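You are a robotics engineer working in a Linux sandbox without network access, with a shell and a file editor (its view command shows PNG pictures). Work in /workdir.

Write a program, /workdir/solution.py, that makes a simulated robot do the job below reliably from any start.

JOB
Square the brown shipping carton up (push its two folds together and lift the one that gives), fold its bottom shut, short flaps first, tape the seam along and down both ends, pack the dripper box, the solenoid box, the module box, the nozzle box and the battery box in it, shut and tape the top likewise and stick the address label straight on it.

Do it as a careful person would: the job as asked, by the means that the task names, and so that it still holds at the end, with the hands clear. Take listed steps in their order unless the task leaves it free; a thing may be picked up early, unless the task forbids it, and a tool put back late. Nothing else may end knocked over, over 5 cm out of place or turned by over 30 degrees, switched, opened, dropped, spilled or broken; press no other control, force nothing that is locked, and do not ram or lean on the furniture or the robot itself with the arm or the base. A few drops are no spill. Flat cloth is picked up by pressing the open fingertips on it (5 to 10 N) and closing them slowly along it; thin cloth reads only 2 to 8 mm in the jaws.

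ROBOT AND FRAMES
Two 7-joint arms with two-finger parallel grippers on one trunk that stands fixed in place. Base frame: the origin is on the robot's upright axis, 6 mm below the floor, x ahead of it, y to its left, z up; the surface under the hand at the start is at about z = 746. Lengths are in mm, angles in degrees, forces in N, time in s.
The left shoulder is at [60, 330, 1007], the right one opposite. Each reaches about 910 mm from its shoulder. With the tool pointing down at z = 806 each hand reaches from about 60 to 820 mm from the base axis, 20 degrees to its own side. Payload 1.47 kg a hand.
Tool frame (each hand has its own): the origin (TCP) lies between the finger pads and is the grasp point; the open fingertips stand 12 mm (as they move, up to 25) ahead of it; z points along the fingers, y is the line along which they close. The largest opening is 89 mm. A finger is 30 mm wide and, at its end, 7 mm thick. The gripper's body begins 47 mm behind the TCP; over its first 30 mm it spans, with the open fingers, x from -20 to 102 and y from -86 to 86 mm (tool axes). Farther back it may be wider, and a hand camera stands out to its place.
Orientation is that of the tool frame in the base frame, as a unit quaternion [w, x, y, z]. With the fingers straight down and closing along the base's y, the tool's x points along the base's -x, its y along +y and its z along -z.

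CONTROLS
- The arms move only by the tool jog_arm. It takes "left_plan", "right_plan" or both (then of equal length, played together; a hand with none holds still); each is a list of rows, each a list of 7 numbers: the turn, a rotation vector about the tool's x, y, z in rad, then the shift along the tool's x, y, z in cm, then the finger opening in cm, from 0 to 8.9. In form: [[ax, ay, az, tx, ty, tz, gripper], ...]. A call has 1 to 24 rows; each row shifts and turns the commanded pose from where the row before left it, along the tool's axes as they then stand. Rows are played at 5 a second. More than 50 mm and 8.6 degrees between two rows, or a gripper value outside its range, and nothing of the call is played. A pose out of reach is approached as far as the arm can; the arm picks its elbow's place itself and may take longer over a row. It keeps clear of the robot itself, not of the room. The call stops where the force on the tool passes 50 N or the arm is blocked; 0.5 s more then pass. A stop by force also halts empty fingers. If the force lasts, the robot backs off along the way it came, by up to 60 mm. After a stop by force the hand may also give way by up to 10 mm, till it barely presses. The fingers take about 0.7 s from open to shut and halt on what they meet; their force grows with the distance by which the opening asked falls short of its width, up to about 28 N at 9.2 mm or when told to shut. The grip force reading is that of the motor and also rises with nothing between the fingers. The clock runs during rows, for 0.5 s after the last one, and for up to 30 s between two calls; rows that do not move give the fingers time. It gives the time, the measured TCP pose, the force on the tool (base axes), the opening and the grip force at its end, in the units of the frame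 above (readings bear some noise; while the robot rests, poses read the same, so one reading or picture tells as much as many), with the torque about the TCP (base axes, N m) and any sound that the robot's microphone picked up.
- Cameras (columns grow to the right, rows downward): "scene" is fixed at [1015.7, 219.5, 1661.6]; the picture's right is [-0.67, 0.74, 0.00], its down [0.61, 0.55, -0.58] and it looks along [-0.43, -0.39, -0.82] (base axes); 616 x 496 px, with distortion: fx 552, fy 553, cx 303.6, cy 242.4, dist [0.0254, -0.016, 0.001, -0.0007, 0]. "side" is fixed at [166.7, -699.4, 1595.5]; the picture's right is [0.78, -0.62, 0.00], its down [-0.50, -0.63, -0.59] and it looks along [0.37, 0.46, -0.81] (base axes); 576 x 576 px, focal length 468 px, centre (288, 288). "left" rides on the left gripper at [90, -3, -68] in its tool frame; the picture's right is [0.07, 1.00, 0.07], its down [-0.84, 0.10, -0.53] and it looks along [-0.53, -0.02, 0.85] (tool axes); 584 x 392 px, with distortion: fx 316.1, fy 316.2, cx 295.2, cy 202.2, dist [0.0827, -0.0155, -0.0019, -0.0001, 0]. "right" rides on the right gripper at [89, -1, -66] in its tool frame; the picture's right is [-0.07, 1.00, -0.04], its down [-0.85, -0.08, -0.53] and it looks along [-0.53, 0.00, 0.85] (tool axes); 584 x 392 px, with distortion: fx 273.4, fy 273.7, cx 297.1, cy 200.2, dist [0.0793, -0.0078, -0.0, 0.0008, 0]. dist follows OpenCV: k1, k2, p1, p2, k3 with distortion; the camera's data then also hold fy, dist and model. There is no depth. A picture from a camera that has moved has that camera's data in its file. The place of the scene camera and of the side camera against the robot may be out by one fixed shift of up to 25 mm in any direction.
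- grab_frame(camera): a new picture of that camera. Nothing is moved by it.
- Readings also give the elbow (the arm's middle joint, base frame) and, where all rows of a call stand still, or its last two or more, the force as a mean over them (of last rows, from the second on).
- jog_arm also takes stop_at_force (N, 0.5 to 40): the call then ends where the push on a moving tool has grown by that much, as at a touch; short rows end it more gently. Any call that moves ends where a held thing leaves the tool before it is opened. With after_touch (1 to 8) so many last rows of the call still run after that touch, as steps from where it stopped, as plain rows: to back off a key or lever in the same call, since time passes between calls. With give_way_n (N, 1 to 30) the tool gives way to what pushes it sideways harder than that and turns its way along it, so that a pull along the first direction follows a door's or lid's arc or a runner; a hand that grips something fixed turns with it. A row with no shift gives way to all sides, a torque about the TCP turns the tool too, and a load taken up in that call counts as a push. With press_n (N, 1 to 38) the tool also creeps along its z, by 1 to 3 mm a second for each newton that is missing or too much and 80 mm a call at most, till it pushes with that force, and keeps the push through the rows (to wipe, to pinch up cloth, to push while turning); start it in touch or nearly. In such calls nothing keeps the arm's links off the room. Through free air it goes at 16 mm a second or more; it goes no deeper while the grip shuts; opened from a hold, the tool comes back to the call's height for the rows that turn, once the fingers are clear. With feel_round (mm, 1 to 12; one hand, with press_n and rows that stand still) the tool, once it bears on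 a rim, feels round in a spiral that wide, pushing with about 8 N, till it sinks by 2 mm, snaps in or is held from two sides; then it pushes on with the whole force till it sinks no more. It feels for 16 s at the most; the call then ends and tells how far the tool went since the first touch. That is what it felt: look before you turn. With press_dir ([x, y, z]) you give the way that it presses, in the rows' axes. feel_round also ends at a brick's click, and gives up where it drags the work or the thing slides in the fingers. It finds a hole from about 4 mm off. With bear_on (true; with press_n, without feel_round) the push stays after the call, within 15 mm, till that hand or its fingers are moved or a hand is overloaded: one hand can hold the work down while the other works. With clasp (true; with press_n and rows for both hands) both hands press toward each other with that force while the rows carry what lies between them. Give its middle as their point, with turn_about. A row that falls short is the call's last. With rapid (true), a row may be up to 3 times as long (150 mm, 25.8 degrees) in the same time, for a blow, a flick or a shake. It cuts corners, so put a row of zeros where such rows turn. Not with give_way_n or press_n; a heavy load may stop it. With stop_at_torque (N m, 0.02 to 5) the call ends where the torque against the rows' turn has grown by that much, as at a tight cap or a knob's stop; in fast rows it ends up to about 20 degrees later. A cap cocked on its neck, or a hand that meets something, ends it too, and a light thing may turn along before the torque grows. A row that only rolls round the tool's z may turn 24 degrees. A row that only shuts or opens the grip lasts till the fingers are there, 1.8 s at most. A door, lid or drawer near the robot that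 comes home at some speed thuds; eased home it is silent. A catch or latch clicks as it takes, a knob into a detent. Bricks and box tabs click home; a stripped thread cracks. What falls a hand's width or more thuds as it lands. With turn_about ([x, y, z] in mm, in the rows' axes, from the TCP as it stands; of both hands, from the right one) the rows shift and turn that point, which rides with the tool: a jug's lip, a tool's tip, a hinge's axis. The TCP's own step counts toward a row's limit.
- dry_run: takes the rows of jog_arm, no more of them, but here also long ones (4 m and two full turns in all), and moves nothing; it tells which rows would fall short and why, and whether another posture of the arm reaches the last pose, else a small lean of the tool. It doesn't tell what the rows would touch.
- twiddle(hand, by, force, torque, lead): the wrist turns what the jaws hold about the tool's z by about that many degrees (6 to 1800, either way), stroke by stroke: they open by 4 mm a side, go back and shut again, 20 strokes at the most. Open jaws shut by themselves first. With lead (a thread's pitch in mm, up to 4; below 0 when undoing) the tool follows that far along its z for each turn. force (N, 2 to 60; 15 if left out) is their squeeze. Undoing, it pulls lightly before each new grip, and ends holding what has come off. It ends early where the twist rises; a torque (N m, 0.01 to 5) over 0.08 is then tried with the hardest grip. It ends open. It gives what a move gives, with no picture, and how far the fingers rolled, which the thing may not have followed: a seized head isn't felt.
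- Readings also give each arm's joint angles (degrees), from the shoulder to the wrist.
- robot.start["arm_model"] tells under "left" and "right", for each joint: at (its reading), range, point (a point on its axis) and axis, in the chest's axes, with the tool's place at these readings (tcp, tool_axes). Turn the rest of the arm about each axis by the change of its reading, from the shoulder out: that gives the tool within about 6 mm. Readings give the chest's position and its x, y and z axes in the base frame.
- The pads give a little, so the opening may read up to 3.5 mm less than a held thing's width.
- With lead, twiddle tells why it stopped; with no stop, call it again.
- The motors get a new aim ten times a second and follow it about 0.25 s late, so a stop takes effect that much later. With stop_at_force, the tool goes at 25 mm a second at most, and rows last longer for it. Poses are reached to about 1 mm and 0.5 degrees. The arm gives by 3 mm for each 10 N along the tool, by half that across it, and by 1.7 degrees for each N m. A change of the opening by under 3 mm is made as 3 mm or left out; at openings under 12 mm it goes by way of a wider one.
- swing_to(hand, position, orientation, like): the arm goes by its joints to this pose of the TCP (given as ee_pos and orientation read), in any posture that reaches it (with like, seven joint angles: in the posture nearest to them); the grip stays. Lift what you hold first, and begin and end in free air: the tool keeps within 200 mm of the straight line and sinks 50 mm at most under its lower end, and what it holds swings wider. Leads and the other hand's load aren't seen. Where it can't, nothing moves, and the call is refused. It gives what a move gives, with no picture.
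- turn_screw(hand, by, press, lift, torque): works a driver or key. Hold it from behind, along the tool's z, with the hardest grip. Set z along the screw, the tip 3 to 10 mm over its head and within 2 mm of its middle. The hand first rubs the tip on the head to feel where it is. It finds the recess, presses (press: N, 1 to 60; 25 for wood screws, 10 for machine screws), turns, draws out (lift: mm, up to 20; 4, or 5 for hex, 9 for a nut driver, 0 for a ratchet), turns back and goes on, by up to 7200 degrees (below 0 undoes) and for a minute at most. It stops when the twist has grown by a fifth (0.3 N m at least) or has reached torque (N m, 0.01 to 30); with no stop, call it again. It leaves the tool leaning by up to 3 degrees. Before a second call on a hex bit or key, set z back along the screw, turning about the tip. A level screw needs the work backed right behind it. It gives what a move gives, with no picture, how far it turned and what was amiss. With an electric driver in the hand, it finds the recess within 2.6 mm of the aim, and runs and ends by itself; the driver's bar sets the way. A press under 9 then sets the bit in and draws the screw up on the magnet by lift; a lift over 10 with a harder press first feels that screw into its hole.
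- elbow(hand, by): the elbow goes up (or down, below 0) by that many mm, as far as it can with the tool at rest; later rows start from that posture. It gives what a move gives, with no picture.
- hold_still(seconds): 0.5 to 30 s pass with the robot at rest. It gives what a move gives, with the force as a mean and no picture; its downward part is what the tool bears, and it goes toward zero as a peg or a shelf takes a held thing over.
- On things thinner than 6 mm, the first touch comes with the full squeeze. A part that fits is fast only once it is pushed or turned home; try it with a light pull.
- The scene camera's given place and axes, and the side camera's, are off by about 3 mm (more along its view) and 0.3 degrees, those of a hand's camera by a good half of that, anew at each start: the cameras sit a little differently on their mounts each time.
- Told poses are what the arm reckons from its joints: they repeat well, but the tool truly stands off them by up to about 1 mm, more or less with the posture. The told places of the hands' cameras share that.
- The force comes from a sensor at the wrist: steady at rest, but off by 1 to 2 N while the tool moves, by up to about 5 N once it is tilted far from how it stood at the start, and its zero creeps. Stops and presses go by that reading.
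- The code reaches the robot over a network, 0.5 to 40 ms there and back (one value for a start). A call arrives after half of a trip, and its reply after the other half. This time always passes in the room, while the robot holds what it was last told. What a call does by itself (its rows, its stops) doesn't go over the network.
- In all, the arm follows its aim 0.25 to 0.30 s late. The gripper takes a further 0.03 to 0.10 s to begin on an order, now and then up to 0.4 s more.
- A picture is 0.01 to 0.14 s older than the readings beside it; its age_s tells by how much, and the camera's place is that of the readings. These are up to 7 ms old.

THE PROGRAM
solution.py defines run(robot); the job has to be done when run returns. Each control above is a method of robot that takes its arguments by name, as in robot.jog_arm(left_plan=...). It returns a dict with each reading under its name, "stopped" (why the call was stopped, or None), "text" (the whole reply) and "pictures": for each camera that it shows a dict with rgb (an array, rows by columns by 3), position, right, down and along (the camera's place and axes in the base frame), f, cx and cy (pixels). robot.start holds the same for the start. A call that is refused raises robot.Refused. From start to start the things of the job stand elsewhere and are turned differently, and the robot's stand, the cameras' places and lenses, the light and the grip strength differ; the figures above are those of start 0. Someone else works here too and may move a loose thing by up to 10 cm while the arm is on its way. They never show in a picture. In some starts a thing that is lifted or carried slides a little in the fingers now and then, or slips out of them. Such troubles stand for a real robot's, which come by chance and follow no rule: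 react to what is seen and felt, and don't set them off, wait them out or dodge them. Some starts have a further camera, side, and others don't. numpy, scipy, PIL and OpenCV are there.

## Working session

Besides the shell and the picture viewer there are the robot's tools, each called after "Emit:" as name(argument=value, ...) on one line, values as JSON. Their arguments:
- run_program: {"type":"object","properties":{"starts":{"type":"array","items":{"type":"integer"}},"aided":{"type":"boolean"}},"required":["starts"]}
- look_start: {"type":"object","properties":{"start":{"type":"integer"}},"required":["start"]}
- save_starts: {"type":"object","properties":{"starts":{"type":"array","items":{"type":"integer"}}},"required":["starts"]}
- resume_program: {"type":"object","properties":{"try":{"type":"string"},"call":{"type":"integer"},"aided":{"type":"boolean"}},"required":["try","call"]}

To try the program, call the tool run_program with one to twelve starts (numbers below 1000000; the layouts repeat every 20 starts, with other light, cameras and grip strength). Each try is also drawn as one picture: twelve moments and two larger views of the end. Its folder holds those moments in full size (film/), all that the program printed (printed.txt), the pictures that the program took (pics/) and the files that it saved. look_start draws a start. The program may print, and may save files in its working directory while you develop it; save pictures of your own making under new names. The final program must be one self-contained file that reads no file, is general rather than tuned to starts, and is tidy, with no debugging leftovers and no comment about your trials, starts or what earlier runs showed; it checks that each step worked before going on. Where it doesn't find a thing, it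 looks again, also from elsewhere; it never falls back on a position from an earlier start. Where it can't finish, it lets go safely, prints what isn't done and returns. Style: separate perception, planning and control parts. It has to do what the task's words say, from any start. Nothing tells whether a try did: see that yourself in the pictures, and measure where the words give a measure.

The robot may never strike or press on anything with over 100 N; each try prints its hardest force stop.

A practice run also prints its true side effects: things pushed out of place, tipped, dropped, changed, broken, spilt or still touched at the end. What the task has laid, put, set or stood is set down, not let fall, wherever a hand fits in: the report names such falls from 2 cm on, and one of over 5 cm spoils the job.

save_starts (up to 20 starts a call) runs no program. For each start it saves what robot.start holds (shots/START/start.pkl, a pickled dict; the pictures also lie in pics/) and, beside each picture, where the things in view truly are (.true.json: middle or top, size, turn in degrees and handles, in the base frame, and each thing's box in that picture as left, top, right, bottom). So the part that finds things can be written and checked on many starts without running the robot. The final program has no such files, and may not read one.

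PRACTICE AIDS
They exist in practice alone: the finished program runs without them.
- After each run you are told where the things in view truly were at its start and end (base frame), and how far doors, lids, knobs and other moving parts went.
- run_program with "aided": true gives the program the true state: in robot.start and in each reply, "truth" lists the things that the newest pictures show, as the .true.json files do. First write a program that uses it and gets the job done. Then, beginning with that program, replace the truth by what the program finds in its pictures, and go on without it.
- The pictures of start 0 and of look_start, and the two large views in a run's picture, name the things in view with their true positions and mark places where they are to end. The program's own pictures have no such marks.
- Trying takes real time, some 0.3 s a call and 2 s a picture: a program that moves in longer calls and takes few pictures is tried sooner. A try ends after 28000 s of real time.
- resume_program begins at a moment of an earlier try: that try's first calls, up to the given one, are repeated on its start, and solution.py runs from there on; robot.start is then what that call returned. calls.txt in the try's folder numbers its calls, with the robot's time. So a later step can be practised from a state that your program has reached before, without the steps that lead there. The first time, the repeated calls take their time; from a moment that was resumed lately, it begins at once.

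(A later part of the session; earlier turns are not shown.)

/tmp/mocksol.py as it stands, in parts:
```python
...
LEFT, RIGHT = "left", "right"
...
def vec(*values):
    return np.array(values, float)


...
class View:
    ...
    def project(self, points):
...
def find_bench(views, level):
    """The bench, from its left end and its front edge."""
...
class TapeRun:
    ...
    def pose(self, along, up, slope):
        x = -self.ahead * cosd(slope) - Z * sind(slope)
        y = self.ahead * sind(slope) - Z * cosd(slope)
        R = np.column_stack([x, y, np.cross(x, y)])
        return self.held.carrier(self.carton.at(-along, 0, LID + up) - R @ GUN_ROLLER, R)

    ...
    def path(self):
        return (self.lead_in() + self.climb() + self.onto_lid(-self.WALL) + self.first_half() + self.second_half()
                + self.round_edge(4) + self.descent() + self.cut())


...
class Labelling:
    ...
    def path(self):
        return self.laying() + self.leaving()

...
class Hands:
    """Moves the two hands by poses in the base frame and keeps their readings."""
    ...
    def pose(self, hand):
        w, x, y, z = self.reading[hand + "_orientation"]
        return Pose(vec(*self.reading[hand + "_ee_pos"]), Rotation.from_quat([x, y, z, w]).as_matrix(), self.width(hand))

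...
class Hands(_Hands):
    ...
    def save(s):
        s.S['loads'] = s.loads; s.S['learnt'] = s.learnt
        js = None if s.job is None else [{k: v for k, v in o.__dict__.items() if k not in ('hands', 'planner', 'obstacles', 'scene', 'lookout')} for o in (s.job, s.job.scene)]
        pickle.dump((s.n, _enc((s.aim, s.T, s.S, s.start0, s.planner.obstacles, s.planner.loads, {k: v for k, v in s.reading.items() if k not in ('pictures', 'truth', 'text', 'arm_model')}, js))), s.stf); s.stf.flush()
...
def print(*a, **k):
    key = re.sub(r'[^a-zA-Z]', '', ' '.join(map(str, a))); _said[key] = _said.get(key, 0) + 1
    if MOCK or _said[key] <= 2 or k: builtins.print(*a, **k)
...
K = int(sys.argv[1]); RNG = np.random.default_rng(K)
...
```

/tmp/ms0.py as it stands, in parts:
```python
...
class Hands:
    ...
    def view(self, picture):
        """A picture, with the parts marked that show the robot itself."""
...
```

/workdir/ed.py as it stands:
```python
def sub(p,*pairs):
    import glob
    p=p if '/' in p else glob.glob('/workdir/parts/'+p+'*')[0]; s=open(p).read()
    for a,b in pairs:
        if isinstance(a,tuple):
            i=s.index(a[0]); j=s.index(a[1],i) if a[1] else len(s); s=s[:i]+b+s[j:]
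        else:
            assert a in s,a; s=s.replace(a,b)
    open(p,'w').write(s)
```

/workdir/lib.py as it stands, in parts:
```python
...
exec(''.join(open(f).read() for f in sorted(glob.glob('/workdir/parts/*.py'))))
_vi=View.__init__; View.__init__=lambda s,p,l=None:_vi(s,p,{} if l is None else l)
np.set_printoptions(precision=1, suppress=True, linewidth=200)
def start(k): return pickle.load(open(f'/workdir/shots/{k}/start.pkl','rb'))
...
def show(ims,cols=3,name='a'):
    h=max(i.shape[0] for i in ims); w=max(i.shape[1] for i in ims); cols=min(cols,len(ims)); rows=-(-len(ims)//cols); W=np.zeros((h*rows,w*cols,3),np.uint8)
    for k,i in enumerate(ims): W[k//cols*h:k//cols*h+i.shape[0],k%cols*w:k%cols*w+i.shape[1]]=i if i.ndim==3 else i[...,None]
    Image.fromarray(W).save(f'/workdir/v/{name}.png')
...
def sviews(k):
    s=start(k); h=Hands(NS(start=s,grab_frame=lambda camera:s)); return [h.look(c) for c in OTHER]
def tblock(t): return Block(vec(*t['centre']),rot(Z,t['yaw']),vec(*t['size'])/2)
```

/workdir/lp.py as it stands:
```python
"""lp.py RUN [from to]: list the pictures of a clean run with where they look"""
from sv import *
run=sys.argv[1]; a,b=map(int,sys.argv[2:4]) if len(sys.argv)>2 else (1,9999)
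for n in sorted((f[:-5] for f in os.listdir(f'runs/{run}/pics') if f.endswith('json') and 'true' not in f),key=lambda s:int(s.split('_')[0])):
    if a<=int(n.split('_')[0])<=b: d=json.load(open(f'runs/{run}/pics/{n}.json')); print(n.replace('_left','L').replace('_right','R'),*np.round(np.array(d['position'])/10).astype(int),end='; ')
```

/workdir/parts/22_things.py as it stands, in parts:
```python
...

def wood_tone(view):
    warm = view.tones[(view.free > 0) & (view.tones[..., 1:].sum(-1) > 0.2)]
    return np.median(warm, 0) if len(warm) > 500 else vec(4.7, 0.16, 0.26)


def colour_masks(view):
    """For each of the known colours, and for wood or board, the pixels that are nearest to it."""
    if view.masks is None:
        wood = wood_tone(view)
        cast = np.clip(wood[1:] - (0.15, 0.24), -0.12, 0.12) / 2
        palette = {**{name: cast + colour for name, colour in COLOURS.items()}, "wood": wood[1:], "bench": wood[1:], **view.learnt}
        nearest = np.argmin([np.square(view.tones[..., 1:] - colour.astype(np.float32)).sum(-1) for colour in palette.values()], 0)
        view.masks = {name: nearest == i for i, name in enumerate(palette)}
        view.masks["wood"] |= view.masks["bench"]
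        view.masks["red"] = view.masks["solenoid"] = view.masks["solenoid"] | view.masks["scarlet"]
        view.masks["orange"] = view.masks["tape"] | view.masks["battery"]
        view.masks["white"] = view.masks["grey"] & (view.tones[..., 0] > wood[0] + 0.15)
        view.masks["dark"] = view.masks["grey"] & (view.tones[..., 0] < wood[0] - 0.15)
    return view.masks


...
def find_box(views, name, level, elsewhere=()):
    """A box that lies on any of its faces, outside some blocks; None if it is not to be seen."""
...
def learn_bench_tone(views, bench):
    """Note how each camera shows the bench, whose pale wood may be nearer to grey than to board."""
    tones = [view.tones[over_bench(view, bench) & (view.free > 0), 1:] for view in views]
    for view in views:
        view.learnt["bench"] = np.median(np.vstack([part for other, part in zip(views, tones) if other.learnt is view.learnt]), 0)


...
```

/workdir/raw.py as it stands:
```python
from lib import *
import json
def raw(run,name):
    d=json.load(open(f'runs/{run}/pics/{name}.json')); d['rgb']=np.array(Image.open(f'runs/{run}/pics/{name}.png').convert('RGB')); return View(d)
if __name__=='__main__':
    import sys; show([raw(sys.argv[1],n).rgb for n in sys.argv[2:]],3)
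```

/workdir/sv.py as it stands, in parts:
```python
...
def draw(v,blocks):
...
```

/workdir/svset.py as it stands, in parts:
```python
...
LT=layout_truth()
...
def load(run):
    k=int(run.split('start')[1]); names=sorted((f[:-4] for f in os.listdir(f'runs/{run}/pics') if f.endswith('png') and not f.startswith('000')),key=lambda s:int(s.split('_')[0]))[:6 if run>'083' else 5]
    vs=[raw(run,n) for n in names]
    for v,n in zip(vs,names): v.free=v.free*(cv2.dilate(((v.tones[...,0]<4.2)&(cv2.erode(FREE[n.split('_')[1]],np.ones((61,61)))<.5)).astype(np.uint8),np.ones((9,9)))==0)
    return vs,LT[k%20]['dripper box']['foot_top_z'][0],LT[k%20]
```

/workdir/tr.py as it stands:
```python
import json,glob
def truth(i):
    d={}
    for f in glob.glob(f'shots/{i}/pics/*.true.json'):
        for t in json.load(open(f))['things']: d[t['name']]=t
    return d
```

Emit:
run_program(starts=[324,370,329,331,332,333,334,335])

```text
start 324: the program ran to its end; ended at 920 s after 577 calls; force stops 0; side effects: none; picture: runs/085_start324/film.png
truly, at the start (base frame, mm): brown shipping carton middle [393.0, -196.0, 751.0], turned -4.0 degrees; dripper box middle [602.0, 221.0, 769.0], turned 125.0 degrees; brown shipping carton inside top [391.0, -236.0, 842.0], turned -4.0 degrees; solenoid box middle [644.0, 5.0, 772.0], turned 178.0 degrees; module box middle [509.0, 88.0, 766.0], turned -159.0 degrees; nozzle box middle [390.0, 129.0, 764.0], turned -88.0 degrees; battery box middle [464.0, 260.0, 760.0], turned 143.0 degrees; address label middle [725.0, 95.0, 824.0], turned -93.0 degrees; brown shipping carton left bottom flap middle [368.0, -282.0, 758.0], turned to 0.0 degrees (shut 90.0, open 0.0); brown shipping carton left wall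 middle [373.0, -195.0, 758.0], turned to 2.0 degrees (shut 90.0, open 0.0); brown shipping carton front bottom flap middle [388.0, -287.0, 751.0], turned to 0.0 degrees (shut 90.0, open 0.0); brown shipping carton left top flap middle [379.0, -108.0, 758.0], turned to 0.0 degrees (shut 90.0, open 0.0); brown shipping carton front top flap middle [399.0, -105.0, 751.0], turned to 0.0 degrees (shut 90.0, open 0.0); brown shipping carton back bottom flap middle [567.0, -299.0, 761.0], turned to 0.0 degrees (shut 90.0, open 0.0); brown shipping carton back wall middle [573.0, -208.0, 761.0], turned to 178.0 degrees (shut 90.0, open 0.0); brown shipping carton right bottom flap middle [587.0, -296.0, 754.0], turned to -0.0 degrees (shut 90.0, open 0.0)
truly, at the end (base frame, mm): brown shipping carton middle [544.0, -160.0, 796.0], turned -85.0 degrees; dripper box middle [491.0, -104.0, 777.0], turned -89.0 degrees; brown shipping carton inside top [453.0, -168.0, 757.0], turned -85.0 degrees; solenoid box middle [510.0, -224.0, 779.0], turned 96.0 degrees; module box middle [423.0, -203.0, 773.0], turned -89.0 degrees; nozzle box middle [410.0, -127.0, 771.0], turned -84.0 degrees; battery box middle [411.0, -125.0, 798.0], turned -85.0 degrees; address label middle [407.0, -174.0, 844.0], turned -175.0 degrees; brown shipping carton back top flap middle [407.0, -172.0, 842.0], turned to 90.2 degrees (shut 90.0, open 0.0); brown shipping carton left top flap middle [447.0, -102.0, 838.0], turned to 89.9 degrees (shut 90.0, open 0.0); brown shipping carton front top flap middle [499.0, -164.0, 842.0], turned to 90.2 degrees (shut 90.0, open 0.0); brown shipping carton right top flap middle [459.0, -234.0, 838.0], turned to 89.9 degrees (shut 90.0, open 0.0); brown shipping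 carton left wall middle [443.0, -57.0, 796.0], turned to 90.1 degrees (shut 90.0, open 0.0); brown shipping carton back wall middle [361.0, -176.0, 796.0], turned to 89.9 degrees (shut 90.0, open 0.0); brown shipping carton left bottom flap middle [447.0, -102.0, 754.0], turned to 89.7 degrees (shut 90.0, open 0.0); brown shipping carton back bottom flap middle [407.0, -172.0, 751.0], turned to 90.0 degrees (shut 90.0, open 0.0)
truly, parts that move: brown shipping carton left bottom flap turns from 90 (shut) to 0 (open) degrees: 0 at the start, 0 to 116.1 on the way, 89.7 at the end; brown shipping carton left wall turns from 90 (shut) to 0 (open) degrees: 2 at the start, 2 to 135 on the way, 90.1 at the end; brown shipping carton front bottom flap turns from 90 (shut) to 0 (open) degrees: 0 at the start, 0 to 90.3 on the way, 90 at the end; brown shipping carton left top flap turns from 90 (shut) to 0 (open) degrees: 0 at the start, 0 to 98.4 on the way, 89.9 at the end; brown shipping carton front top flap turns from 90 (shut) to 0 (open) degrees: 0 at the start, -1.3 to 90.3 on the way, 90.2 at the end; brown shipping carton back bottom flap turns from 90 (shut) to 0 (open) degrees: 0 at the start, -0.5 to 90.3 on the way, 90 at the end; brown shipping carton back wall turns from 90 (shut) to 0 (open) degrees: 178 at the start, 45 to 178 on the way, 89.9 at the end; brown shipping carton right bottom flap turns from 90 (shut) to 0 (open) degrees: -0 at the start, -0.2 to 115.4 on the way, 89.7 at the end
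trying again: the module has slipped out of the fingers
the carton is packed, taped and labelled

start 370: the program ran to its end; ended at 1019 s after 591 calls; force stops 0; side effects: none; picture: runs/085_start370/film.png
truly, at the start (base frame, mm): brown shipping carton middle [565.0, -74.0, 747.0], turned -46.0 degrees; dripper box middle [529.0, 202.0, 764.0], turned -148.0 degrees; brown shipping carton inside top [537.0, -102.0, 838.0], turned -46.0 degrees; solenoid box middle [431.0, 136.0, 765.0], turned -68.0 degrees; module box middle [447.0, 363.0, 761.0], turned -95.0 degrees; nozzle box middle [448.0, 236.0, 759.0], turned -56.0 degrees; battery box middle [602.0, 315.0, 755.0], turned 112.0 degrees; address label middle [686.0, 202.0, 820.0], turned -100.0 degrees; brown shipping carton left bottom flap middle [488.0, -120.0, 754.0], turned to 0.0 degrees (shut 90.0, open 0.0); brown shipping carton front bottom flap middle [499.0, -138.0, 747.0], turned to 0.0 degrees (shut 90.0, open 0.0); brown shipping carton left wall middle [551.0, -60.0, 754.0], turned to 2.0 degrees (shut 90.0, open 0.0); brown shipping carton left top flap middle [614.0, 1.0, 754.0], turned to 0.0 degrees (shut 90.0, open 0.0); brown shipping carton back bottom flap middle [625.0, -267.0, 757.0], turned to 0.0 degrees (shut 90.0, open 0.0); brown shipping carton front top flap middle [631.0, -10.0, 747.0], turned to 0.0 degrees (shut 90.0, open 0.0); brown shipping carton right bottom flap middle [641.0, -279.0, 750.0], turned to -0.0 degrees (shut 90.0, open 0.0); brown shipping carton back wall middle [690.0, -203.0, 757.0], turned to 178.0 degrees (shut 90.0, open 0.0)
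truly, at the end (base frame, mm): brown shipping carton middle [619.0, -113.0, 792.0], turned -85.0 degrees; dripper box middle [573.0, -57.0, 771.0], turned 96.0 degrees; brown shipping carton inside top [528.0, -121.0, 753.0], turned -85.0 degrees; solenoid box middle [496.0, -63.0, 773.0], turned 96.0 degrees; module box middle [581.0, -174.0, 768.0], turned -85.0 degrees; nozzle box middle [526.0, -142.0, 766.0], turned -85.0 degrees; battery box middle [527.0, -128.0, 789.0], turned 96.0 degrees; address label middle [484.0, -125.0, 840.0], turned -176.0 degrees; brown shipping carton back top flap middle [482.0, -125.0, 838.0], turned to 90.2 degrees (shut 90.0, open 0.0); brown shipping carton left top flap middle [522.0, -55.0, 834.0], turned to 89.9 degrees (shut 90.0, open 0.0); brown shipping carton front top flap middle [574.0, -117.0, 838.0], turned to 90.2 degrees (shut 90.0, open 0.0); brown shipping carton right top flap middle [534.0, -187.0, 834.0], turned to 89.9 degrees (shut 90.0, open 0.0); brown shipping carton left wall middle [518.0, -10.0, 792.0], turned to 90.0 degrees (shut 90.0, open 0.0); brown shipping carton back wall middle [436.0, -129.0, 792.0], turned to 90.0 degrees (shut 90.0, open 0.0); brown shipping carton left bottom flap middle [522.0, -55.0, 750.0], turned to 89.7 degrees (shut 90.0, open 0.0); brown shipping carton back bottom flap middle [482.0, -125.0, 747.0], turned to 90.0 degrees (shut 90.0, open 0.0)
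truly, parts that move: brown shipping carton left bottom flap turns from 90 (shut) to 0 (open) degrees: 0 at the start, -0.1 to 115.9 on the way, 89.7 at the end; brown shipping carton front bottom flap turns from 90 (shut) to 0 (open) degrees: 0 at the start, 0 to 90.3 on the way, 90 at the end; brown shipping carton left wall turns from 90 (shut) to 0 (open) degrees: 2 at the start, 2 to 135 on the way, 90 at the end; brown shipping carton left top flap turns from 90 (shut) to 0 (open) degrees: 0 at the start, 0 to 97.8 on the way, 89.9 at the end; brown shipping carton back bottom flap turns from 90 (shut) to 0 (open) degrees: 0 at the start, -0.5 to 90.3 on the way, 90 at the end; brown shipping carton front top flap turns from 90 (shut) to 0 (open) degrees: 0 at the start, -1.1 to 90.3 on the way, 90.2 at the end; brown shipping carton right bottom flap turns from 90 (shut) to 0 (open) degrees: -0 at the start, -0.3 to 117.7 on the way, 89.7 at the end; brown shipping carton back wall turns from 90 (shut) to 0 (open) degrees: 178 at the start, 45 to 178 on the way, 90 at the end
trying again: the fingers have missed the solenoid box
trying again: there is no way to get hold of the battery box
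trying again: there is no way to get hold of the battery box
trying again: the battery box is not seen between the fingers
the carton is packed, taped and labelled

start 329: the program ran to its end; ended at 924 s after 542 calls; force stops 0; side effects: none; picture: runs/085_start329/film.png
truly, at the start (base frame, mm): brown shipping carton middle [452.0, -217.0, 739.0], turned -102.0 degrees; dripper box middle [412.0, 201.0, 759.0], turned 101.0 degrees; brown shipping carton inside top [413.0, -209.0, 831.0], turned -102.0 degrees; solenoid box middle [573.0, 178.0, 761.0], turned -36.0 degrees; module box middle [389.0, 84.0, 755.0], turned -73.0 degrees; nozzle box middle [364.0, -49.0, 753.0], turned -88.0 degrees; battery box middle [557.0, 83.0, 749.0], turned 38.0 degrees; address label middle [654.0, 23.0, 813.0], turned -94.0 degrees; brown shipping carton back top flap middle [504.0, -412.0, 750.0], turned to 0.0 degrees (shut 90.0, open 0.0); brown shipping carton back wall middle [414.0, -393.0, 750.0], turned to 178.0 degrees (shut 90.0, open 0.0); brown shipping carton left top flap middle [541.0, -216.0, 746.0], turned to 0.0 degrees (shut 90.0, open 0.0); brown shipping carton front top flap middle [541.0, -236.0, 739.0], turned to 0.0 degrees (shut 90.0, open 0.0); brown shipping carton right top flap middle [496.0, -431.0, 742.0], turned to -0.0 degrees (shut 90.0, open 0.0); brown shipping carton left wall middle [456.0, -197.0, 746.0], turned to 2.0 degrees (shut 90.0, open 0.0); brown shipping carton right wall middle [410.0, -413.0, 742.0], turned to 2.0 degrees (shut 90.0, open 0.0); brown shipping carton back bottom flap middle [325.0, -374.0, 750.0], turned to 0.0 degrees (shut 90.0, open 0.0)
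truly, at the end (base frame, mm): brown shipping carton middle [529.0, -241.0, 785.0], turned -79.0 degrees; dripper box middle [475.0, -186.0, 766.0], turned -81.0 degrees; brown shipping carton inside top [438.0, -258.0, 745.0], turned -79.0 degrees; solenoid box middle [498.0, -280.0, 768.0], turned 102.0 degrees; module box middle [397.0, -204.0, 763.0], turned 101.0 degrees; nozzle box middle [418.0, -274.0, 760.0], turned -80.0 degrees; battery box middle [423.0, -277.0, 787.0], turned -80.0 degrees; address label middle [481.0, -250.0, 833.0], turned -170.0 degrees; brown shipping carton front top flap middle [484.0, -250.0, 831.0], turned to 90.2 degrees (shut 90.0, open 0.0); brown shipping carton left top flap middle [426.0, -193.0, 827.0], turned to 89.9 degrees (shut 90.0, open 0.0); brown shipping carton back top flap middle [393.0, -266.0, 831.0], turned to 90.2 degrees (shut 90.0, open 0.0); brown shipping carton right top flap middle [451.0, -323.0, 827.0], turned to 89.9 degrees (shut 90.0, open 0.0); brown shipping carton left wall middle [418.0, -148.0, 785.0], turned to 90.2 degrees (shut 90.0, open 0.0); brown shipping carton left bottom flap middle [426.0, -193.0, 743.0], turned to 89.7 degrees (shut 90.0, open 0.0); brown shipping carton back wall middle [348.0, -274.0, 785.0], turned to 89.8 degrees (shut 90.0, open 0.0); brown shipping carton right wall middle [459.0, -368.0, 785.0], turned to 90.2 degrees (shut 90.0, open 0.0)
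truly, parts that move: brown shipping carton back top flap turns from 90 (shut) to 0 (open) degrees: 0 at the start, -0.2 to 90.3 on the way, 90.2 at the end; brown shipping carton back wall turns from 90 (shut) to 0 (open) degrees: 178 at the start, 45 to 178 on the way, 89.8 at the end; brown shipping carton left top flap turns from 90 (shut) to 0 (open) degrees: 0 at the start, 0 to 98.5 on the way, 89.9 at the end; brown shipping carton front top flap turns from 90 (shut) to 0 (open) degrees: 0 at the start, -1.8 to 90.3 on the way, 90.2 at the end; brown shipping carton right top flap turns from 90 (shut) to 0 (open) degrees: -0 at the start, -0.5 to 99.4 on the way, 89.9 at the end; brown shipping carton left wall turns from 90 (shut) to 0 (open) degrees: 2 at the start, 2 to 135 on the way, 90.2 at the end; brown shipping carton right wall turns from 90 (shut) to 0 (open) degrees: 2 at the start, 2 to 135 on the way, 90.2 at the end; brown shipping carton back bottom flap turns from 90 (shut) to 0 (open) degrees: 0 at the start, -0.8 to 90.3 on the way, 90 at the end
the carton is packed, taped and labelled

start 331: the program ran to its end; ended at 876 s after 524 calls; force stops 0; side effects: none; picture: runs/085_start331/film.png
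truly, at the start (base frame, mm): brown shipping carton middle [616.0, -211.0, 750.0], turned -126.0 degrees; dripper box middle [599.0, 125.0, 768.0], turned 163.0 degrees; brown shipping carton inside top [584.0, -187.0, 842.0], turned -126.0 degrees; solenoid box middle [686.0, 226.0, 770.0], turned -174.0 degrees; module box middle [575.0, 250.0, 765.0], turned -90.0 degrees; nozzle box middle [717.0, -44.0, 763.0], turned 113.0 degrees; battery box middle [548.0, 26.0, 759.0], turned -83.0 degrees; address label middle [762.0, 97.0, 824.0], turned -110.0 degrees; brown shipping carton back bottom flap middle [437.0, -303.0, 761.0], turned to 0.0 degrees (shut 90.0, open 0.0); brown shipping carton right bottom flap middle [428.0, -321.0, 753.0], turned to -0.0 degrees (shut 90.0, open 0.0); brown shipping carton back wall middle [511.0, -356.0, 761.0], turned to 178.0 degrees (shut 90.0, open 0.0); brown shipping carton right wall middle [499.0, -373.0, 753.0], turned to 2.0 degrees (shut 90.0, open 0.0); brown shipping carton front bottom flap middle [542.0, -157.0, 750.0], turned to 0.0 degrees (shut 90.0, open 0.0); brown shipping carton left bottom flap middle [557.0, -143.0, 757.0], turned to 0.0 degrees (shut 90.0, open 0.0); brown shipping carton left wall middle [628.0, -194.0, 757.0], turned to 2.0 degrees (shut 90.0, open 0.0); brown shipping carton back top flap middle [585.0, -410.0, 761.0], turned to 0.0 degrees (shut 90.0, open 0.0)
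truly, at the end (base frame, mm): brown shipping carton middle [615.0, -143.0, 796.0], turned -83.0 degrees; dripper box middle [568.0, -87.0, 775.0], turned -87.0 degrees; brown shipping carton inside top [524.0, -154.0, 756.0], turned -83.0 degrees; solenoid box middle [588.0, -210.0, 777.0], turned -83.0 degrees; module box middle [495.0, -88.0, 772.0], turned 99.0 degrees; nozzle box middle [513.0, -170.0, 770.0], turned 97.0 degrees; battery box middle [572.0, -96.0, 806.0], turned 95.0 degrees; address label middle [482.0, -158.0, 844.0], turned -173.0 degrees; brown shipping carton back top flap middle [478.0, -156.0, 842.0], turned to 90.2 degrees (shut 90.0, open 0.0); brown shipping carton left top flap middle [515.0, -87.0, 838.0], turned to 89.9 degrees (shut 90.0, open 0.0); brown shipping carton front top flap middle [570.0, -149.0, 842.0], turned to 90.2 degrees (shut 90.0, open 0.0); brown shipping carton right top flap middle [533.0, -218.0, 838.0], turned to 89.9 degrees (shut 90.0, open 0.0); brown shipping carton left wall middle [511.0, -41.0, 796.0], turned to 91.2 degrees (shut 90.0, open 0.0); brown shipping carton back wall middle [432.0, -161.0, 796.0], turned to 88.8 degrees (shut 90.0, open 0.0); brown shipping carton left bottom flap middle [515.0, -87.0, 754.0], turned to 89.7 degrees (shut 90.0, open 0.0); brown shipping carton back bottom flap middle [478.0, -156.0, 750.0], turned to 90.0 degrees (shut 90.0, open 0.0)
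truly, parts that move: brown shipping carton back bottom flap turns from 90 (shut) to 0 (open) degrees: 0 at the start, -0.7 to 90.3 on the way, 90 at the end; brown shipping carton right bottom flap turns from 90 (shut) to 0 (open) degrees: -0 at the start, -0.2 to 116.4 on the way, 89.7 at the end; brown shipping carton back wall turns from 90 (shut) to 0 (open) degrees: 178 at the start, 45 to 178 on the way, 88.8 at the end; brown shipping carton right wall turns from 90 (shut) to 0 (open) degrees: 2 at the start, 2 to 135 on the way, 91.2 at the end; brown shipping carton front bottom flap turns from 90 (shut) to 0 (open) degrees: 0 at the start, 0 to 90.3 on the way, 90 at the end; brown shipping carton left bottom flap turns from 90 (shut) to 0 (open) degrees: 0 at the start, 0 to 115.9 on the way, 89.7 at the end; brown shipping carton left wall turns from 90 (shut) to 0 (open) degrees: 2 at the start, 2 to 135 on the way, 91.2 at the end; brown shipping carton back top flap turns from 90 (shut) to 0 (open) degrees: 0 at the start, -0.4 to 90.3 on the way, 90.2 at the end
the carton is packed, taped and labelled

start 332: the program ran to its end; ended at 1014 s after 635 calls; force stops 0; side effects: none; picture: runs/085_start332/film.png
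truly, at the start (base frame, mm): brown shipping carton middle [445.0, -199.0, 737.0], turned -81.0 degrees; dripper box middle [500.0, 181.0, 755.0], turned 100.0 degrees; brown shipping carton inside top [405.0, -205.0, 828.0], turned -81.0 degrees; solenoid box middle [315.0, 210.0, 757.0], turned -20.0 degrees; module box middle [606.0, 209.0, 752.0], turned 7.0 degrees; nozzle box middle [377.0, -42.0, 750.0], turned 116.0 degrees; battery box middle [399.0, 105.0, 746.0], turned -27.0 degrees; address label middle [610.0, 92.0, 810.0], turned -88.0 degrees; brown shipping carton left wall middle [442.0, -179.0, 744.0], turned to 2.0 degrees (shut 90.0, open 0.0); brown shipping carton left bottom flap middle [355.0, -192.0, 744.0], turned to 0.0 degrees (shut 90.0, open 0.0); brown shipping carton front bottom flap middle [354.0, -213.0, 737.0], turned to 0.0 degrees (shut 90.0, open 0.0); brown shipping carton left top flap middle [528.0, -166.0, 744.0], turned to 0.0 degrees (shut 90.0, open 0.0); brown shipping carton front top flap middle [535.0, -185.0, 737.0], turned to 0.0 degrees (shut 90.0, open 0.0); label feeder middle [636.0, 92.0, 772.0], turned -88.0 degrees; brown shipping carton back wall middle [472.0, -377.0, 747.0], turned to 178.0 degrees (shut 90.0, open 0.0); brown shipping carton back bottom flap middle [381.0, -391.0, 747.0], turned to 0.0 degrees (shut 90.0, open 0.0)
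truly, at the end (base frame, mm): brown shipping carton middle [572.0, -174.0, 782.0], turned -74.0 degrees; dripper box middle [525.0, -125.0, 763.0], turned -74.0 degrees; brown shipping carton inside top [484.0, -199.0, 743.0], turned -74.0 degrees; solenoid box middle [450.0, -148.0, 765.0], turned 109.0 degrees; nozzle box middle [527.0, -207.0, 757.0], turned 106.0 degrees; battery box middle [530.0, -218.0, 784.0], turned -73.0 degrees; address label middle [446.0, -208.0, 830.0], turned -164.0 degrees; brown shipping carton left top flap middle [464.0, -134.0, 824.0], turned to 89.9 degrees (shut 90.0, open 0.0); brown shipping carton back top flap middle [439.0, -209.0, 828.0], turned to 90.2 degrees (shut 90.0, open 0.0); brown shipping carton front top flap middle [528.0, -186.0, 828.0], turned to 90.2 degrees (shut 90.0, open 0.0); brown shipping carton right top flap middle [503.0, -261.0, 824.0], turned to 89.9 degrees (shut 90.0, open 0.0); brown shipping carton left wall middle [452.0, -90.0, 782.0], turned to 91.0 degrees (shut 90.0, open 0.0); brown shipping carton back wall middle [395.0, -222.0, 782.0], turned to 89.0 degrees (shut 90.0, open 0.0); brown shipping carton left bottom flap middle [464.0, -134.0, 740.0], turned to 89.7 degrees (shut 90.0, open 0.0); brown shipping carton back bottom flap middle [439.0, -209.0, 737.0], turned to 90.0 degrees (shut 90.0, open 0.0); brown shipping carton right wall middle [515.0, -305.0, 782.0], turned to 91.0 degrees (shut 90.0, open 0.0)
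truly, parts that move: brown shipping carton left wall turns from 90 (shut) to 0 (open) degrees: 2 at the start, 2 to 135 on the way, 91 at the end; brown shipping carton left bottom flap turns from 90 (shut) to 0 (open) degrees: 0 at the start, 0 to 115.2 on the way, 89.7 at the end; brown shipping carton front bottom flap turns from 90 (shut) to 0 (open) degrees: 0 at the start, 0 to 90.3 on the way, 90 at the end; brown shipping carton left top flap turns from 90 (shut) to 0 (open) degrees: 0 at the start, 0 to 97.9 on the way, 89.9 at the end; brown shipping carton front top flap turns from 90 (shut) to 0 (open) degrees: 0 at the start, -1.1 to 90.3 on the way, 90.2 at the end; brown shipping carton back wall turns from 90 (shut) to 0 (open) degrees: 178 at the start, 45 to 178 on the way, 89 at the end; brown shipping carton back bottom flap turns from 90 (shut) to 0 (open) degrees: 0 at the start, -1.4 to 90.3 on the way, 90 at the end; brown shipping carton right bottom flap turns from 90 (shut) to 0 (open) degrees: -0 at the start, -0.2 to 116.1 on the way, 89.7 at the end
trying again: the gun has slipped out of the fingers
trying again: the tape gun is not back in its place
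trying again: the gun has slipped out of the fingers
the carton is packed, taped and labelled

start 333: the program ran to its end; ended at 835 s after 508 calls; force stops 0; side effects: none; picture: runs/085_start333/film.png
truly, at the start (base frame, mm): brown shipping carton middle [507.0, -64.0, 751.0], turned -61.0 degrees; dripper box middle [458.0, 293.0, 767.0], turned 1.0 degrees; brown shipping carton inside top [473.0, -83.0, 842.0], turned -61.0 degrees; solenoid box middle [679.0, 89.0, 769.0], turned 4.0 degrees; module box middle [528.0, 153.0, 765.0], turned -96.0 degrees; nozzle box middle [331.0, 362.0, 763.0], turned -140.0 degrees; battery box middle [431.0, 171.0, 759.0], turned 163.0 degrees; address label middle [639.0, 326.0, 824.0], turned -93.0 degrees; label feeder middle [665.0, 325.0, 786.0], turned -93.0 degrees; brown shipping carton left bottom flap middle [421.0, -89.0, 758.0], turned to 0.0 degrees (shut 90.0, open 0.0); brown shipping carton front bottom flap middle [428.0, -109.0, 751.0], turned to 0.0 degrees (shut 90.0, open 0.0); brown shipping carton left wall middle [498.0, -47.0, 758.0], turned to 2.0 degrees (shut 90.0, open 0.0); brown shipping carton back bottom flap middle [515.0, -266.0, 761.0], turned to 0.0 degrees (shut 90.0, open 0.0); brown shipping carton left top flap middle [574.0, -4.0, 758.0], turned to 0.0 degrees (shut 90.0, open 0.0); brown shipping carton right bottom flap middle [528.0, -282.0, 754.0], turned to -0.0 degrees (shut 90.0, open 0.0); brown shipping carton back wall middle [595.0, -221.0, 761.0], turned to 178.0 degrees (shut 90.0, open 0.0)
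truly, at the end (base frame, mm): brown shipping carton middle [573.0, -129.0, 796.0], turned -85.0 degrees; dripper box middle [527.0, -73.0, 775.0], turned -86.0 degrees; brown shipping carton inside top [481.0, -136.0, 757.0], turned -85.0 degrees; solenoid box middle [452.0, -80.0, 777.0], turned -85.0 degrees; module box middle [533.0, -195.0, 772.0], turned -84.0 degrees; battery box middle [478.0, -149.0, 793.0], turned 96.0 degrees; address label middle [439.0, -142.0, 844.0], turned -176.0 degrees; brown shipping carton left top flap middle [477.0, -72.0, 838.0], turned to 89.9 degrees (shut 90.0, open 0.0); brown shipping carton back top flap middle [435.0, -144.0, 842.0], turned to 90.2 degrees (shut 90.0, open 0.0); brown shipping carton front top flap middle [527.0, -133.0, 842.0], turned to 90.2 degrees (shut 90.0, open 0.0); brown shipping carton right top flap middle [486.0, -204.0, 838.0], turned to 89.9 degrees (shut 90.0, open 0.0); brown shipping carton left wall middle [472.0, -27.0, 796.0], turned to 88.7 degrees (shut 90.0, open 0.0); brown shipping carton back wall middle [390.0, -148.0, 796.0], turned to 91.3 degrees (shut 90.0, open 0.0); brown shipping carton left bottom flap middle [477.0, -72.0, 754.0], turned to 89.7 degrees (shut 90.0, open 0.0); brown shipping carton back bottom flap middle [435.0, -144.0, 751.0], turned to 90.0 degrees (shut 90.0, open 0.0); brown shipping carton right wall middle [491.0, -250.0, 796.0], turned to 88.7 degrees (shut 90.0, open 0.0)
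truly, parts that move: brown shipping carton left bottom flap turns from 90 (shut) to 0 (open) degrees: 0 at the start, 0 to 116.9 on the way, 89.7 at the end; brown shipping carton front bottom flap turns from 90 (shut) to 0 (open) degrees: 0 at the start, 0 to 90.3 on the way, 90 at the end; brown shipping carton left wall turns from 90 (shut) to 0 (open) degrees: 2 at the start, 2 to 135 on the way, 88.7 at the end; brown shipping carton back bottom flap turns from 90 (shut) to 0 (open) degrees: 0 at the start, -0.8 to 90.3 on the way, 90 at the end; brown shipping carton left top flap turns from 90 (shut) to 0 (open) degrees: 0 at the start, 0 to 98.1 on the way, 89.9 at the end; brown shipping carton right bottom flap turns from 90 (shut) to 0 (open) degrees: -0 at the start, -0.9 to 115.7 on the way, 89.7 at the end; brown shipping carton back wall turns from 90 (shut) to 0 (open) degrees: 178 at the start, 45 to 178 on the way, 91.3 at the end; brown shipping carton front top flap turns from 90 (shut) to 0 (open) degrees: 0 at the start, -1.3 to 90.3 on the way, 90.2 at the end
the carton is packed, taped and labelled

start 334: the program ran to its end; ended at 875 s after 518 calls; force stops 0; side effects: none; picture: runs/085_start334/film.png
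truly, at the start (base frame, mm): brown shipping carton middle [420.0, -149.0, 748.0], turned -71.0 degrees; dripper box middle [375.0, 227.0, 765.0], turned 88.0 degrees; brown shipping carton inside top [383.0, -162.0, 840.0], turned -71.0 degrees; solenoid box middle [579.0, 202.0, 767.0], turned -136.0 degrees; module box middle [621.0, -51.0, 762.0], turned -101.0 degrees; nozzle box middle [380.0, 68.0, 760.0], turned 11.0 degrees; battery box middle [520.0, 55.0, 757.0], turned 84.0 degrees; address label middle [686.0, 91.0, 822.0], turned -99.0 degrees; brown shipping carton back bottom flap middle [394.0, -349.0, 758.0], turned to 0.0 degrees (shut 90.0, open 0.0); brown shipping carton back wall middle [480.0, -319.0, 758.0], turned to 178.0 degrees (shut 90.0, open 0.0); brown shipping carton left bottom flap middle [331.0, -159.0, 755.0], turned to 0.0 degrees (shut 90.0, open 0.0); brown shipping carton front bottom flap middle [334.0, -179.0, 748.0], turned to 0.0 degrees (shut 90.0, open 0.0); brown shipping carton left wall middle [414.0, -130.0, 755.0], turned to 2.0 degrees (shut 90.0, open 0.0); brown shipping carton right bottom flap middle [404.0, -367.0, 751.0], turned to -0.0 degrees (shut 90.0, open 0.0); brown shipping carton right wall middle [487.0, -338.0, 751.0], turned to 2.0 degrees (shut 90.0, open 0.0); brown shipping carton back top flap middle [566.0, -289.0, 758.0], turned to 0.0 degrees (shut 90.0, open 0.0)
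truly, at the end (base frame, mm): brown shipping carton middle [558.0, -182.0, 794.0], turned -79.0 degrees; brown shipping carton inside top [468.0, -199.0, 754.0], turned -79.0 degrees; solenoid box middle [430.0, -143.0, 774.0], turned 101.0 degrees; module box middle [529.0, -246.0, 769.0], turned -79.0 degrees; battery box middle [514.0, -135.0, 801.0], turned -79.0 degrees; address label middle [425.0, -208.0, 841.0], turned -169.0 degrees; brown shipping carton left top flap middle [455.0, -133.0, 836.0], turned to 89.9 degrees (shut 90.0, open 0.0); brown shipping carton back top flap middle [422.0, -206.0, 839.0], turned to 90.2 degrees (shut 90.0, open 0.0); brown shipping carton front top flap middle [513.0, -191.0, 839.0], turned to 90.2 degrees (shut 90.0, open 0.0); brown shipping carton right top flap middle [481.0, -263.0, 836.0], turned to 89.9 degrees (shut 90.0, open 0.0); brown shipping carton left wall middle [447.0, -88.0, 794.0], turned to 90.8 degrees (shut 90.0, open 0.0); brown shipping carton back wall middle [377.0, -214.0, 794.0], turned to 89.3 degrees (shut 90.0, open 0.0); brown shipping carton left bottom flap middle [455.0, -133.0, 752.0], turned to 89.7 degrees (shut 90.0, open 0.0); brown shipping carton back bottom flap middle [422.0, -206.0, 748.0], turned to 90.0 degrees (shut 90.0, open 0.0); brown shipping carton right wall middle [489.0, -308.0, 794.0], turned to 90.8 degrees (shut 90.0, open 0.0); brown shipping carton front bottom flap middle [513.0, -191.0, 748.0], turned to 90.0 degrees (shut 90.0, open 0.0)
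truly, parts that move: brown shipping carton back bottom flap turns from 90 (shut) to 0 (open) degrees: 0 at the start, -1.3 to 90.3 on the way, 90 at the end; brown shipping carton back wall turns from 90 (shut) to 0 (open) degrees: 178 at the start, 45 to 178 on the way, 89.3 at the end; brown shipping carton left bottom flap turns from 90 (shut) to 0 (open) degrees: 0 at the start, 0 to 115 on the way, 89.7 at the end; brown shipping carton front bottom flap turns from 90 (shut) to 0 (open) degrees: 0 at the start, 0 to 90.3 on the way, 90 at the end; brown shipping carton left wall turns from 90 (shut) to 0 (open) degrees: 2 at the start, 2 to 135 on the way, 90.8 at the end; brown shipping carton right bottom flap turns from 90 (shut) to 0 (open) degrees: -0 at the start, -0.3 to 116.1 on the way, 89.7 at the end; brown shipping carton right wall turns from 90 (shut) to 0 (open) degrees: 2 at the start, 2 to 135 on the way, 90.8 at the end; brown shipping carton back top flap turns from 90 (shut) to 0 (open) degrees: 0 at the start, -0.2 to 90.3 on the way, 90.2 at the end
the carton is packed, taped and labelled

start 335: the program ran to its end; ended at 988 s after 616 calls; force stops 0; side effects: none; picture: runs/085_start335/film.png
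truly, at the start (base frame, mm): brown shipping carton middle [447.0, -174.0, 738.0], turned 2.0 degrees; dripper box middle [413.0, 84.0, 757.0], turned 156.0 degrees; brown shipping carton inside top [448.0, -214.0, 830.0], turned 2.0 degrees; solenoid box middle [473.0, 228.0, 759.0], turned -168.0 degrees; module box middle [511.0, 67.0, 754.0], turned 76.0 degrees; nozzle box middle [583.0, 127.0, 752.0], turned -28.0 degrees; battery box middle [586.0, 27.0, 748.0], turned -177.0 degrees; address label middle [720.0, 68.0, 812.0], turned -116.0 degrees; brown shipping carton left bottom flap middle [430.0, -262.0, 745.0], turned to 0.0 degrees (shut 90.0, open 0.0); brown shipping carton front bottom flap middle [450.0, -266.0, 738.0], turned to 0.0 degrees (shut 90.0, open 0.0); brown shipping carton left wall middle [427.0, -175.0, 745.0], turned to 2.0 degrees (shut 90.0, open 0.0); brown shipping carton back bottom flap middle [630.0, -259.0, 748.0], turned to 0.0 degrees (shut 90.0, open 0.0); red tape gun middle [425.0, -529.0, 765.0], turned -64.0 degrees; brown shipping carton right bottom flap middle [650.0, -255.0, 741.0], turned to -0.0 degrees (shut 90.0, open 0.0); brown shipping carton back wall middle [626.0, -168.0, 748.0], turned to 178.0 degrees (shut 90.0, open 0.0); brown shipping carton left top flap middle [423.0, -88.0, 745.0], turned to 0.0 degrees (shut 90.0, open 0.0)
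truly, at the end (base frame, mm): brown shipping carton middle [573.0, -192.0, 784.0], turned -84.0 degrees; dripper box middle [523.0, -139.0, 764.0], turned -86.0 degrees; brown shipping carton inside top [482.0, -201.0, 744.0], turned -84.0 degrees; solenoid box middle [542.0, -255.0, 766.0], turned -83.0 degrees; module box middle [436.0, -268.0, 761.0], turned 96.0 degrees; nozzle box middle [449.0, -143.0, 759.0], turned 98.0 degrees; battery box middle [527.0, -140.0, 796.0], turned 94.0 degrees; address label middle [444.0, -210.0, 831.0], turned -174.0 degrees; brown shipping carton back top flap middle [435.0, -202.0, 829.0], turned to 90.2 degrees (shut 90.0, open 0.0); brown shipping carton left top flap middle [474.0, -133.0, 826.0], turned to 89.9 degrees (shut 90.0, open 0.0); brown shipping carton front top flap middle [528.0, -197.0, 829.0], turned to 90.2 degrees (shut 90.0, open 0.0); brown shipping carton right top flap middle [489.0, -265.0, 826.0], turned to 89.9 degrees (shut 90.0, open 0.0); brown shipping carton left wall middle [470.0, -88.0, 784.0], turned to 91.4 degrees (shut 90.0, open 0.0); brown shipping carton back wall middle [390.0, -206.0, 784.0], turned to 88.6 degrees (shut 90.0, open 0.0); brown shipping carton left bottom flap middle [474.0, -133.0, 742.0], turned to 89.7 degrees (shut 90.0, open 0.0); brown shipping carton back bottom flap middle [435.0, -202.0, 738.0], turned to 90.0 degrees (shut 90.0, open 0.0)
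truly, parts that move: brown shipping carton left bottom flap turns from 90 (shut) to 0 (open) degrees: 0 at the start, 0 to 116.1 on the way, 89.7 at the end; brown shipping carton front bottom flap turns from 90 (shut) to 0 (open) degrees: 0 at the start, 0 to 90.3 on the way, 90 at the end; brown shipping carton left wall turns from 90 (shut) to 0 (open) degrees: 2 at the start, 2 to 135 on the way, 91.4 at the end; brown shipping carton back bottom flap turns from 90 (shut) to 0 (open) degrees: 0 at the start, -0.6 to 90.3 on the way, 90 at the end; brown shipping carton right bottom flap turns from 90 (shut) to 0 (open) degrees: -0 at the start, -0.3 to 117.2 on the way, 89.7 at the end; brown shipping carton back wall turns from 90 (shut) to 0 (open) degrees: 178 at the start, 45 to 178 on the way, 88.6 at the end; brown shipping carton left top flap turns from 90 (shut) to 0 (open) degrees: 0 at the start, 0 to 98.2 on the way, 89.9 at the end; brown shipping carton front top flap turns from 90 (shut) to 0 (open) degrees: 0 at the start, -1.6 to 90.3 on the way, 90.2 at the end
trying again: the nozzle box is not seen between the fingers
trying again: the gun has slipped out of the fingers
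the carton is packed, taped and labelled
```

```bash
cd /workdir; python3 lp.py 085_start370 240 500
```

```text
274L 48 -7 122; 277L 53 20 108; 279L 53 9 113; 284L 61 26 85; 298L 48 -7 122; 301L 44 13 108; 303L 44 3 113; 312L 51 16 88; 320L 43 12 110; 322L 43 2 114; 326L 39 23 85; 341L 49 -8 122; 345L 45 36 108; 347L 45 26 112; 355L 45 46 84; 373L 48 -8 122; 376L 45 24 108; 378L 45 13 112; 383L 40 32 84; 399L 48 -8 122; 403L 60 32 107; 406L 60 21 112; 409L 60 42 112; 414L 61 32 109; 416L 61 21 113; 421L 61 30 109; 425L 61 19 113; 429L 65 33 90; 434L 60 32 109; 436L 60 21 114; 440L 57 40 84; 453L 48 -8 122; 
```

```bash
cd /workdir && cat > /tmp/p.py <<'E'
import sys; sys.path.insert(0,'/workdir')
from svset import *
run='085_start370'; ims=[]; vs,level,T=load(run); D={}
for v in vs: v.learnt=D.setdefault(round(v.K[0,0],1),{})
learn_bench_tone(vs,find_bench(vs,level))
for name,ns in (('solenoid',(301,303)),('battery',(403,406)),('battery',(406,409)),('battery',(414,416)),('battery',(421,425)),('battery',(434,436))):
    V=[raw(run,f'{n}_left') for n in ns]
    for v in V: v.learnt=vs[0].learnt
    box=find_box(V,name,level); print(name,box and (box.centre,round(box.yaw),box.half*2),T[name+' box']['size'])
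    for v in V:
        im=draw(v,[box]); c=tuple(v.project(vec(*T[name+' box']['centre'])).tolist()); m=colour_masks(v); mk=np.dstack([m[name],m['wood'],m['white']]).astype(np.uint8)*200
        ims.append(np.vstack([cv2.getRectSubPix(x,(100,100),c) for x in (im,mk)]))
show(ims,12)
E
python3 /tmp/p.py
```

```text
solenoid (array([430.7, 137.3, 765.3]), 112, array([69.2, 40.6, 40.6])) [70.0, 41.0, 41.0]
battery None [56.0, 50.0, 20.0]
battery (array([605.7, 316.2, 754.9]), 110, array([54. , 48.6, 19.8])) [56.0, 50.0, 20.0]
battery (array([595.3, 303.2, 772. ]), 109, array([48.6, 19.8, 54. ])) [56.0, 50.0, 20.0]
battery (array([607. , 310.2, 772. ]), 152, array([48.6, 19.8, 54. ])) [56.0, 50.0, 20.0]
battery (array([604.3, 316.1, 754.9]), 111, array([54. , 48.6, 19.8])) [56.0, 50.0, 20.0]
```

View /workdir/v/a.png

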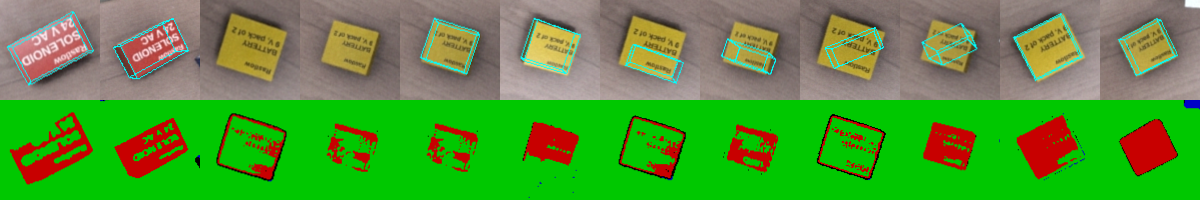

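```bash
cd /workdir && python3 - <<'E'
from ed import sub
sub('22',(('def wood_tone','def colour_masks'),'''def wood_tone(view):
    bench = view.learnt["bench"]
    warm = view.tones[(view.free > 0) & (view.tones[..., 1:].sum(-1) > min(0.2, bench.sum() - 0.05))]
    return np.median(warm, 0) if len(warm) > 10000 else vec(4.7, *bench)


'''),('"bench": wood[1:], **view.learnt','**view.learnt'))
s=open('lib.py').read(); s=s.replace("{} if l is None else l","{'bench':vec(.15,.24)} if l is None else l"); open('lib.py','w').write(s)
E
python3 /tmp/p.py; python3 raw.py 085_start370 312_left 326_left; python3 -c "
from PIL import Image
i=Image.open('v/a.png'); i.resize((i.width*3//4,i.height*3//4)).save('v/a.png')"; grep -n "" runs/085_start370/calls.txt | awk '/grab_frame/{n++} n>=33&&n<=37' | cut -d: -f2 | cut -c1-60 | tr '\n' ';'; ls runs/085_start370/pics/*.png | grep -v 000_ | grep -n 312_
```

```text
solenoid (array([430.5, 137.2, 765.4]), 112, array([69.5, 40.8, 40.8])) [70.0, 41.0, 41.0]
battery (array([604.5, 315.3, 755.2]), 112, array([55.7, 50.2, 20.4])) [56.0, 50.0, 20.0]
battery (array([604.9, 315.6, 754.9]), 112, array([54. , 48.6, 19.8])) [56.0, 50.0, 20.0]
battery (array([605. , 314.4, 755.2]), 112, array([55.8, 50.2, 20.5])) [56.0, 50.0, 20.0]
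battery (array([605. , 316.1, 755.3]), 112, array([56. , 50.4, 20.5])) [56.0, 50.0, 20.0]
battery (array([604.4, 315.8, 755.2]), 112, array([55.7, 50.1, 20.4])) [56.0, 50.0, 20.0]
312 547.7 s grab_frame;313 549.2 s jog_arm;314 550.4 s jog_arm;315 551.3 s jog_arm;316 552.7 s jog_arm;317 554.2 s swing_to;318 556.3 s swing_to;319 557.8 s swing_to;320 559.1 s swing_to;321 560.3 s swing_to;322 561.0 s jog_arm;323 570.3 s jog_arm;324 572.3 s jog_arm;325 573.9 s jog_arm;326 575.5 s jog_arm;327 577.4 s jog_arm;328 578.2 s jog_arm;329 578.2 s grab_frame;330 581.1 s jog_arm;331 581.9 s jog_arm;332 581.9 s grab_frame;333 583.1 s jog_arm;334 583.1 s grab_frame;335 588.3 s jog_arm;336 589.4 s jog_arm;337 592.0 s jog_arm;338 592.0 s grab_frame;339 593.2 s jog_arm;340 594.4 s jog_arm;341 595.4 s jog_arm;342 596.8 s jog_arm;343 598.8 s swing_to;344 600.0 s swing_to;345 602.1 s swing_to;346 603.3 s swing_to;347 604.9 s jog_arm;348 614.7 s jog_arm;349 615.9 s jog_arm;350 617.4 s jog_arm;351 619.0 s jog_arm;352 621.2 s jog_arm;353 622.0 s jog_arm;26:runs/085_start370/pics/312_left.png
```

View /workdir/v/a.png

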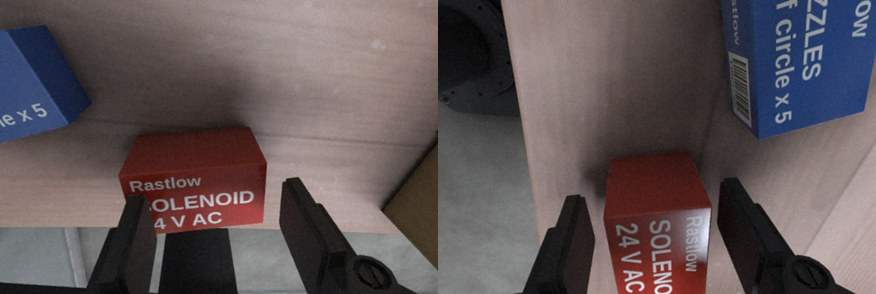

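```bash
cd /workdir; cat > /tmp/q.py <<'E'
import sys; sys.path.insert(0,'/workdir')
from svset import *
run='085_start370'; v0=sviews(0)[0]; s=start(0); h=Hands(NS(start=s)); p=h.pose(LEFT); A=v0.axes@p.R; o=(v0.position-p.p)@p.R
box=tblock(LT[10]['solenoid box']); ims=[]
for n in ('312_left','326_left'):
    v=raw(run,n); R=v.axes.T@A; t=v.position-R@o; print(t,R[:,2],R[:,1],'box in tool',(box.centre-t)@R, box.R[:,0]@R); ims.append(draw(v,[box]))
for ns in ((301,303),(320,322)):
    V=[raw(run,f'{n}_left') for n in ns]
    for v in V: v.learnt={'bench':vec(.11,.03)}
    b=find_box(V,'solenoid',745); print(b.centre,b.yaw)
show([cv2.resize(i,None,fx=.7,fy=.7) for i in ims[:1]])
E
python3 /tmp/q.py; grep -n "" runs/085_start370/calls.txt | awk '/grab_frame/{n++} n>=25&&n<=26' | cut -d: -f2 | cut -c1-90 | tr '\n' ';'; grep -n "def leaning" -A4 parts/*.py
```

```text
[434.6 123.2 807.2] [ 0.1 -0.1 -1. ] [ 0.3 -1.   0.2] box in tool [ -2.2 -20.   39.5] [0.1 1.  0.2]
[428.3 148.4 779.4] [ 0.1  0.1 -1. ] [1.  0.3 0.2] box in tool [-13.5  -3.   13.3] [-1.   0.1 -0. ]
[430.5 137.2 765.4] 112.38912400386039
[431.8 134.7 765.5] 111.43707801310191
263 467.3 s grab_frame;264 470.0 s swing_to;265 471.8 s swing_to;266 474.2 s swing_to;267 475.8 s swing_to;268 476.5 s jog_arm;269 478.3 s jog_arm;270 480.9 s jog_arm;271 480.9 s grab_frame;272 482.1 s jog_arm;273 483.3 s jog_arm;274 484.5 s jog_arm;275 485.9 s jog_arm;276 488.8 s jog_arm;277 489.6 s jog_arm;278 491.2 s jog_arm;parts/40_moves.py:22:def leaning(x, lean):
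parts/40_moves.py-23-    """Tool axes with the fingers down, tipped by an angle toward x, the side of the camera."""
parts/40_moves.py-24-    return frame(x * sind(lean) - Z * cosd(lean), x)
parts/40_moves.py-25-
parts/40_moves.py-26-
```

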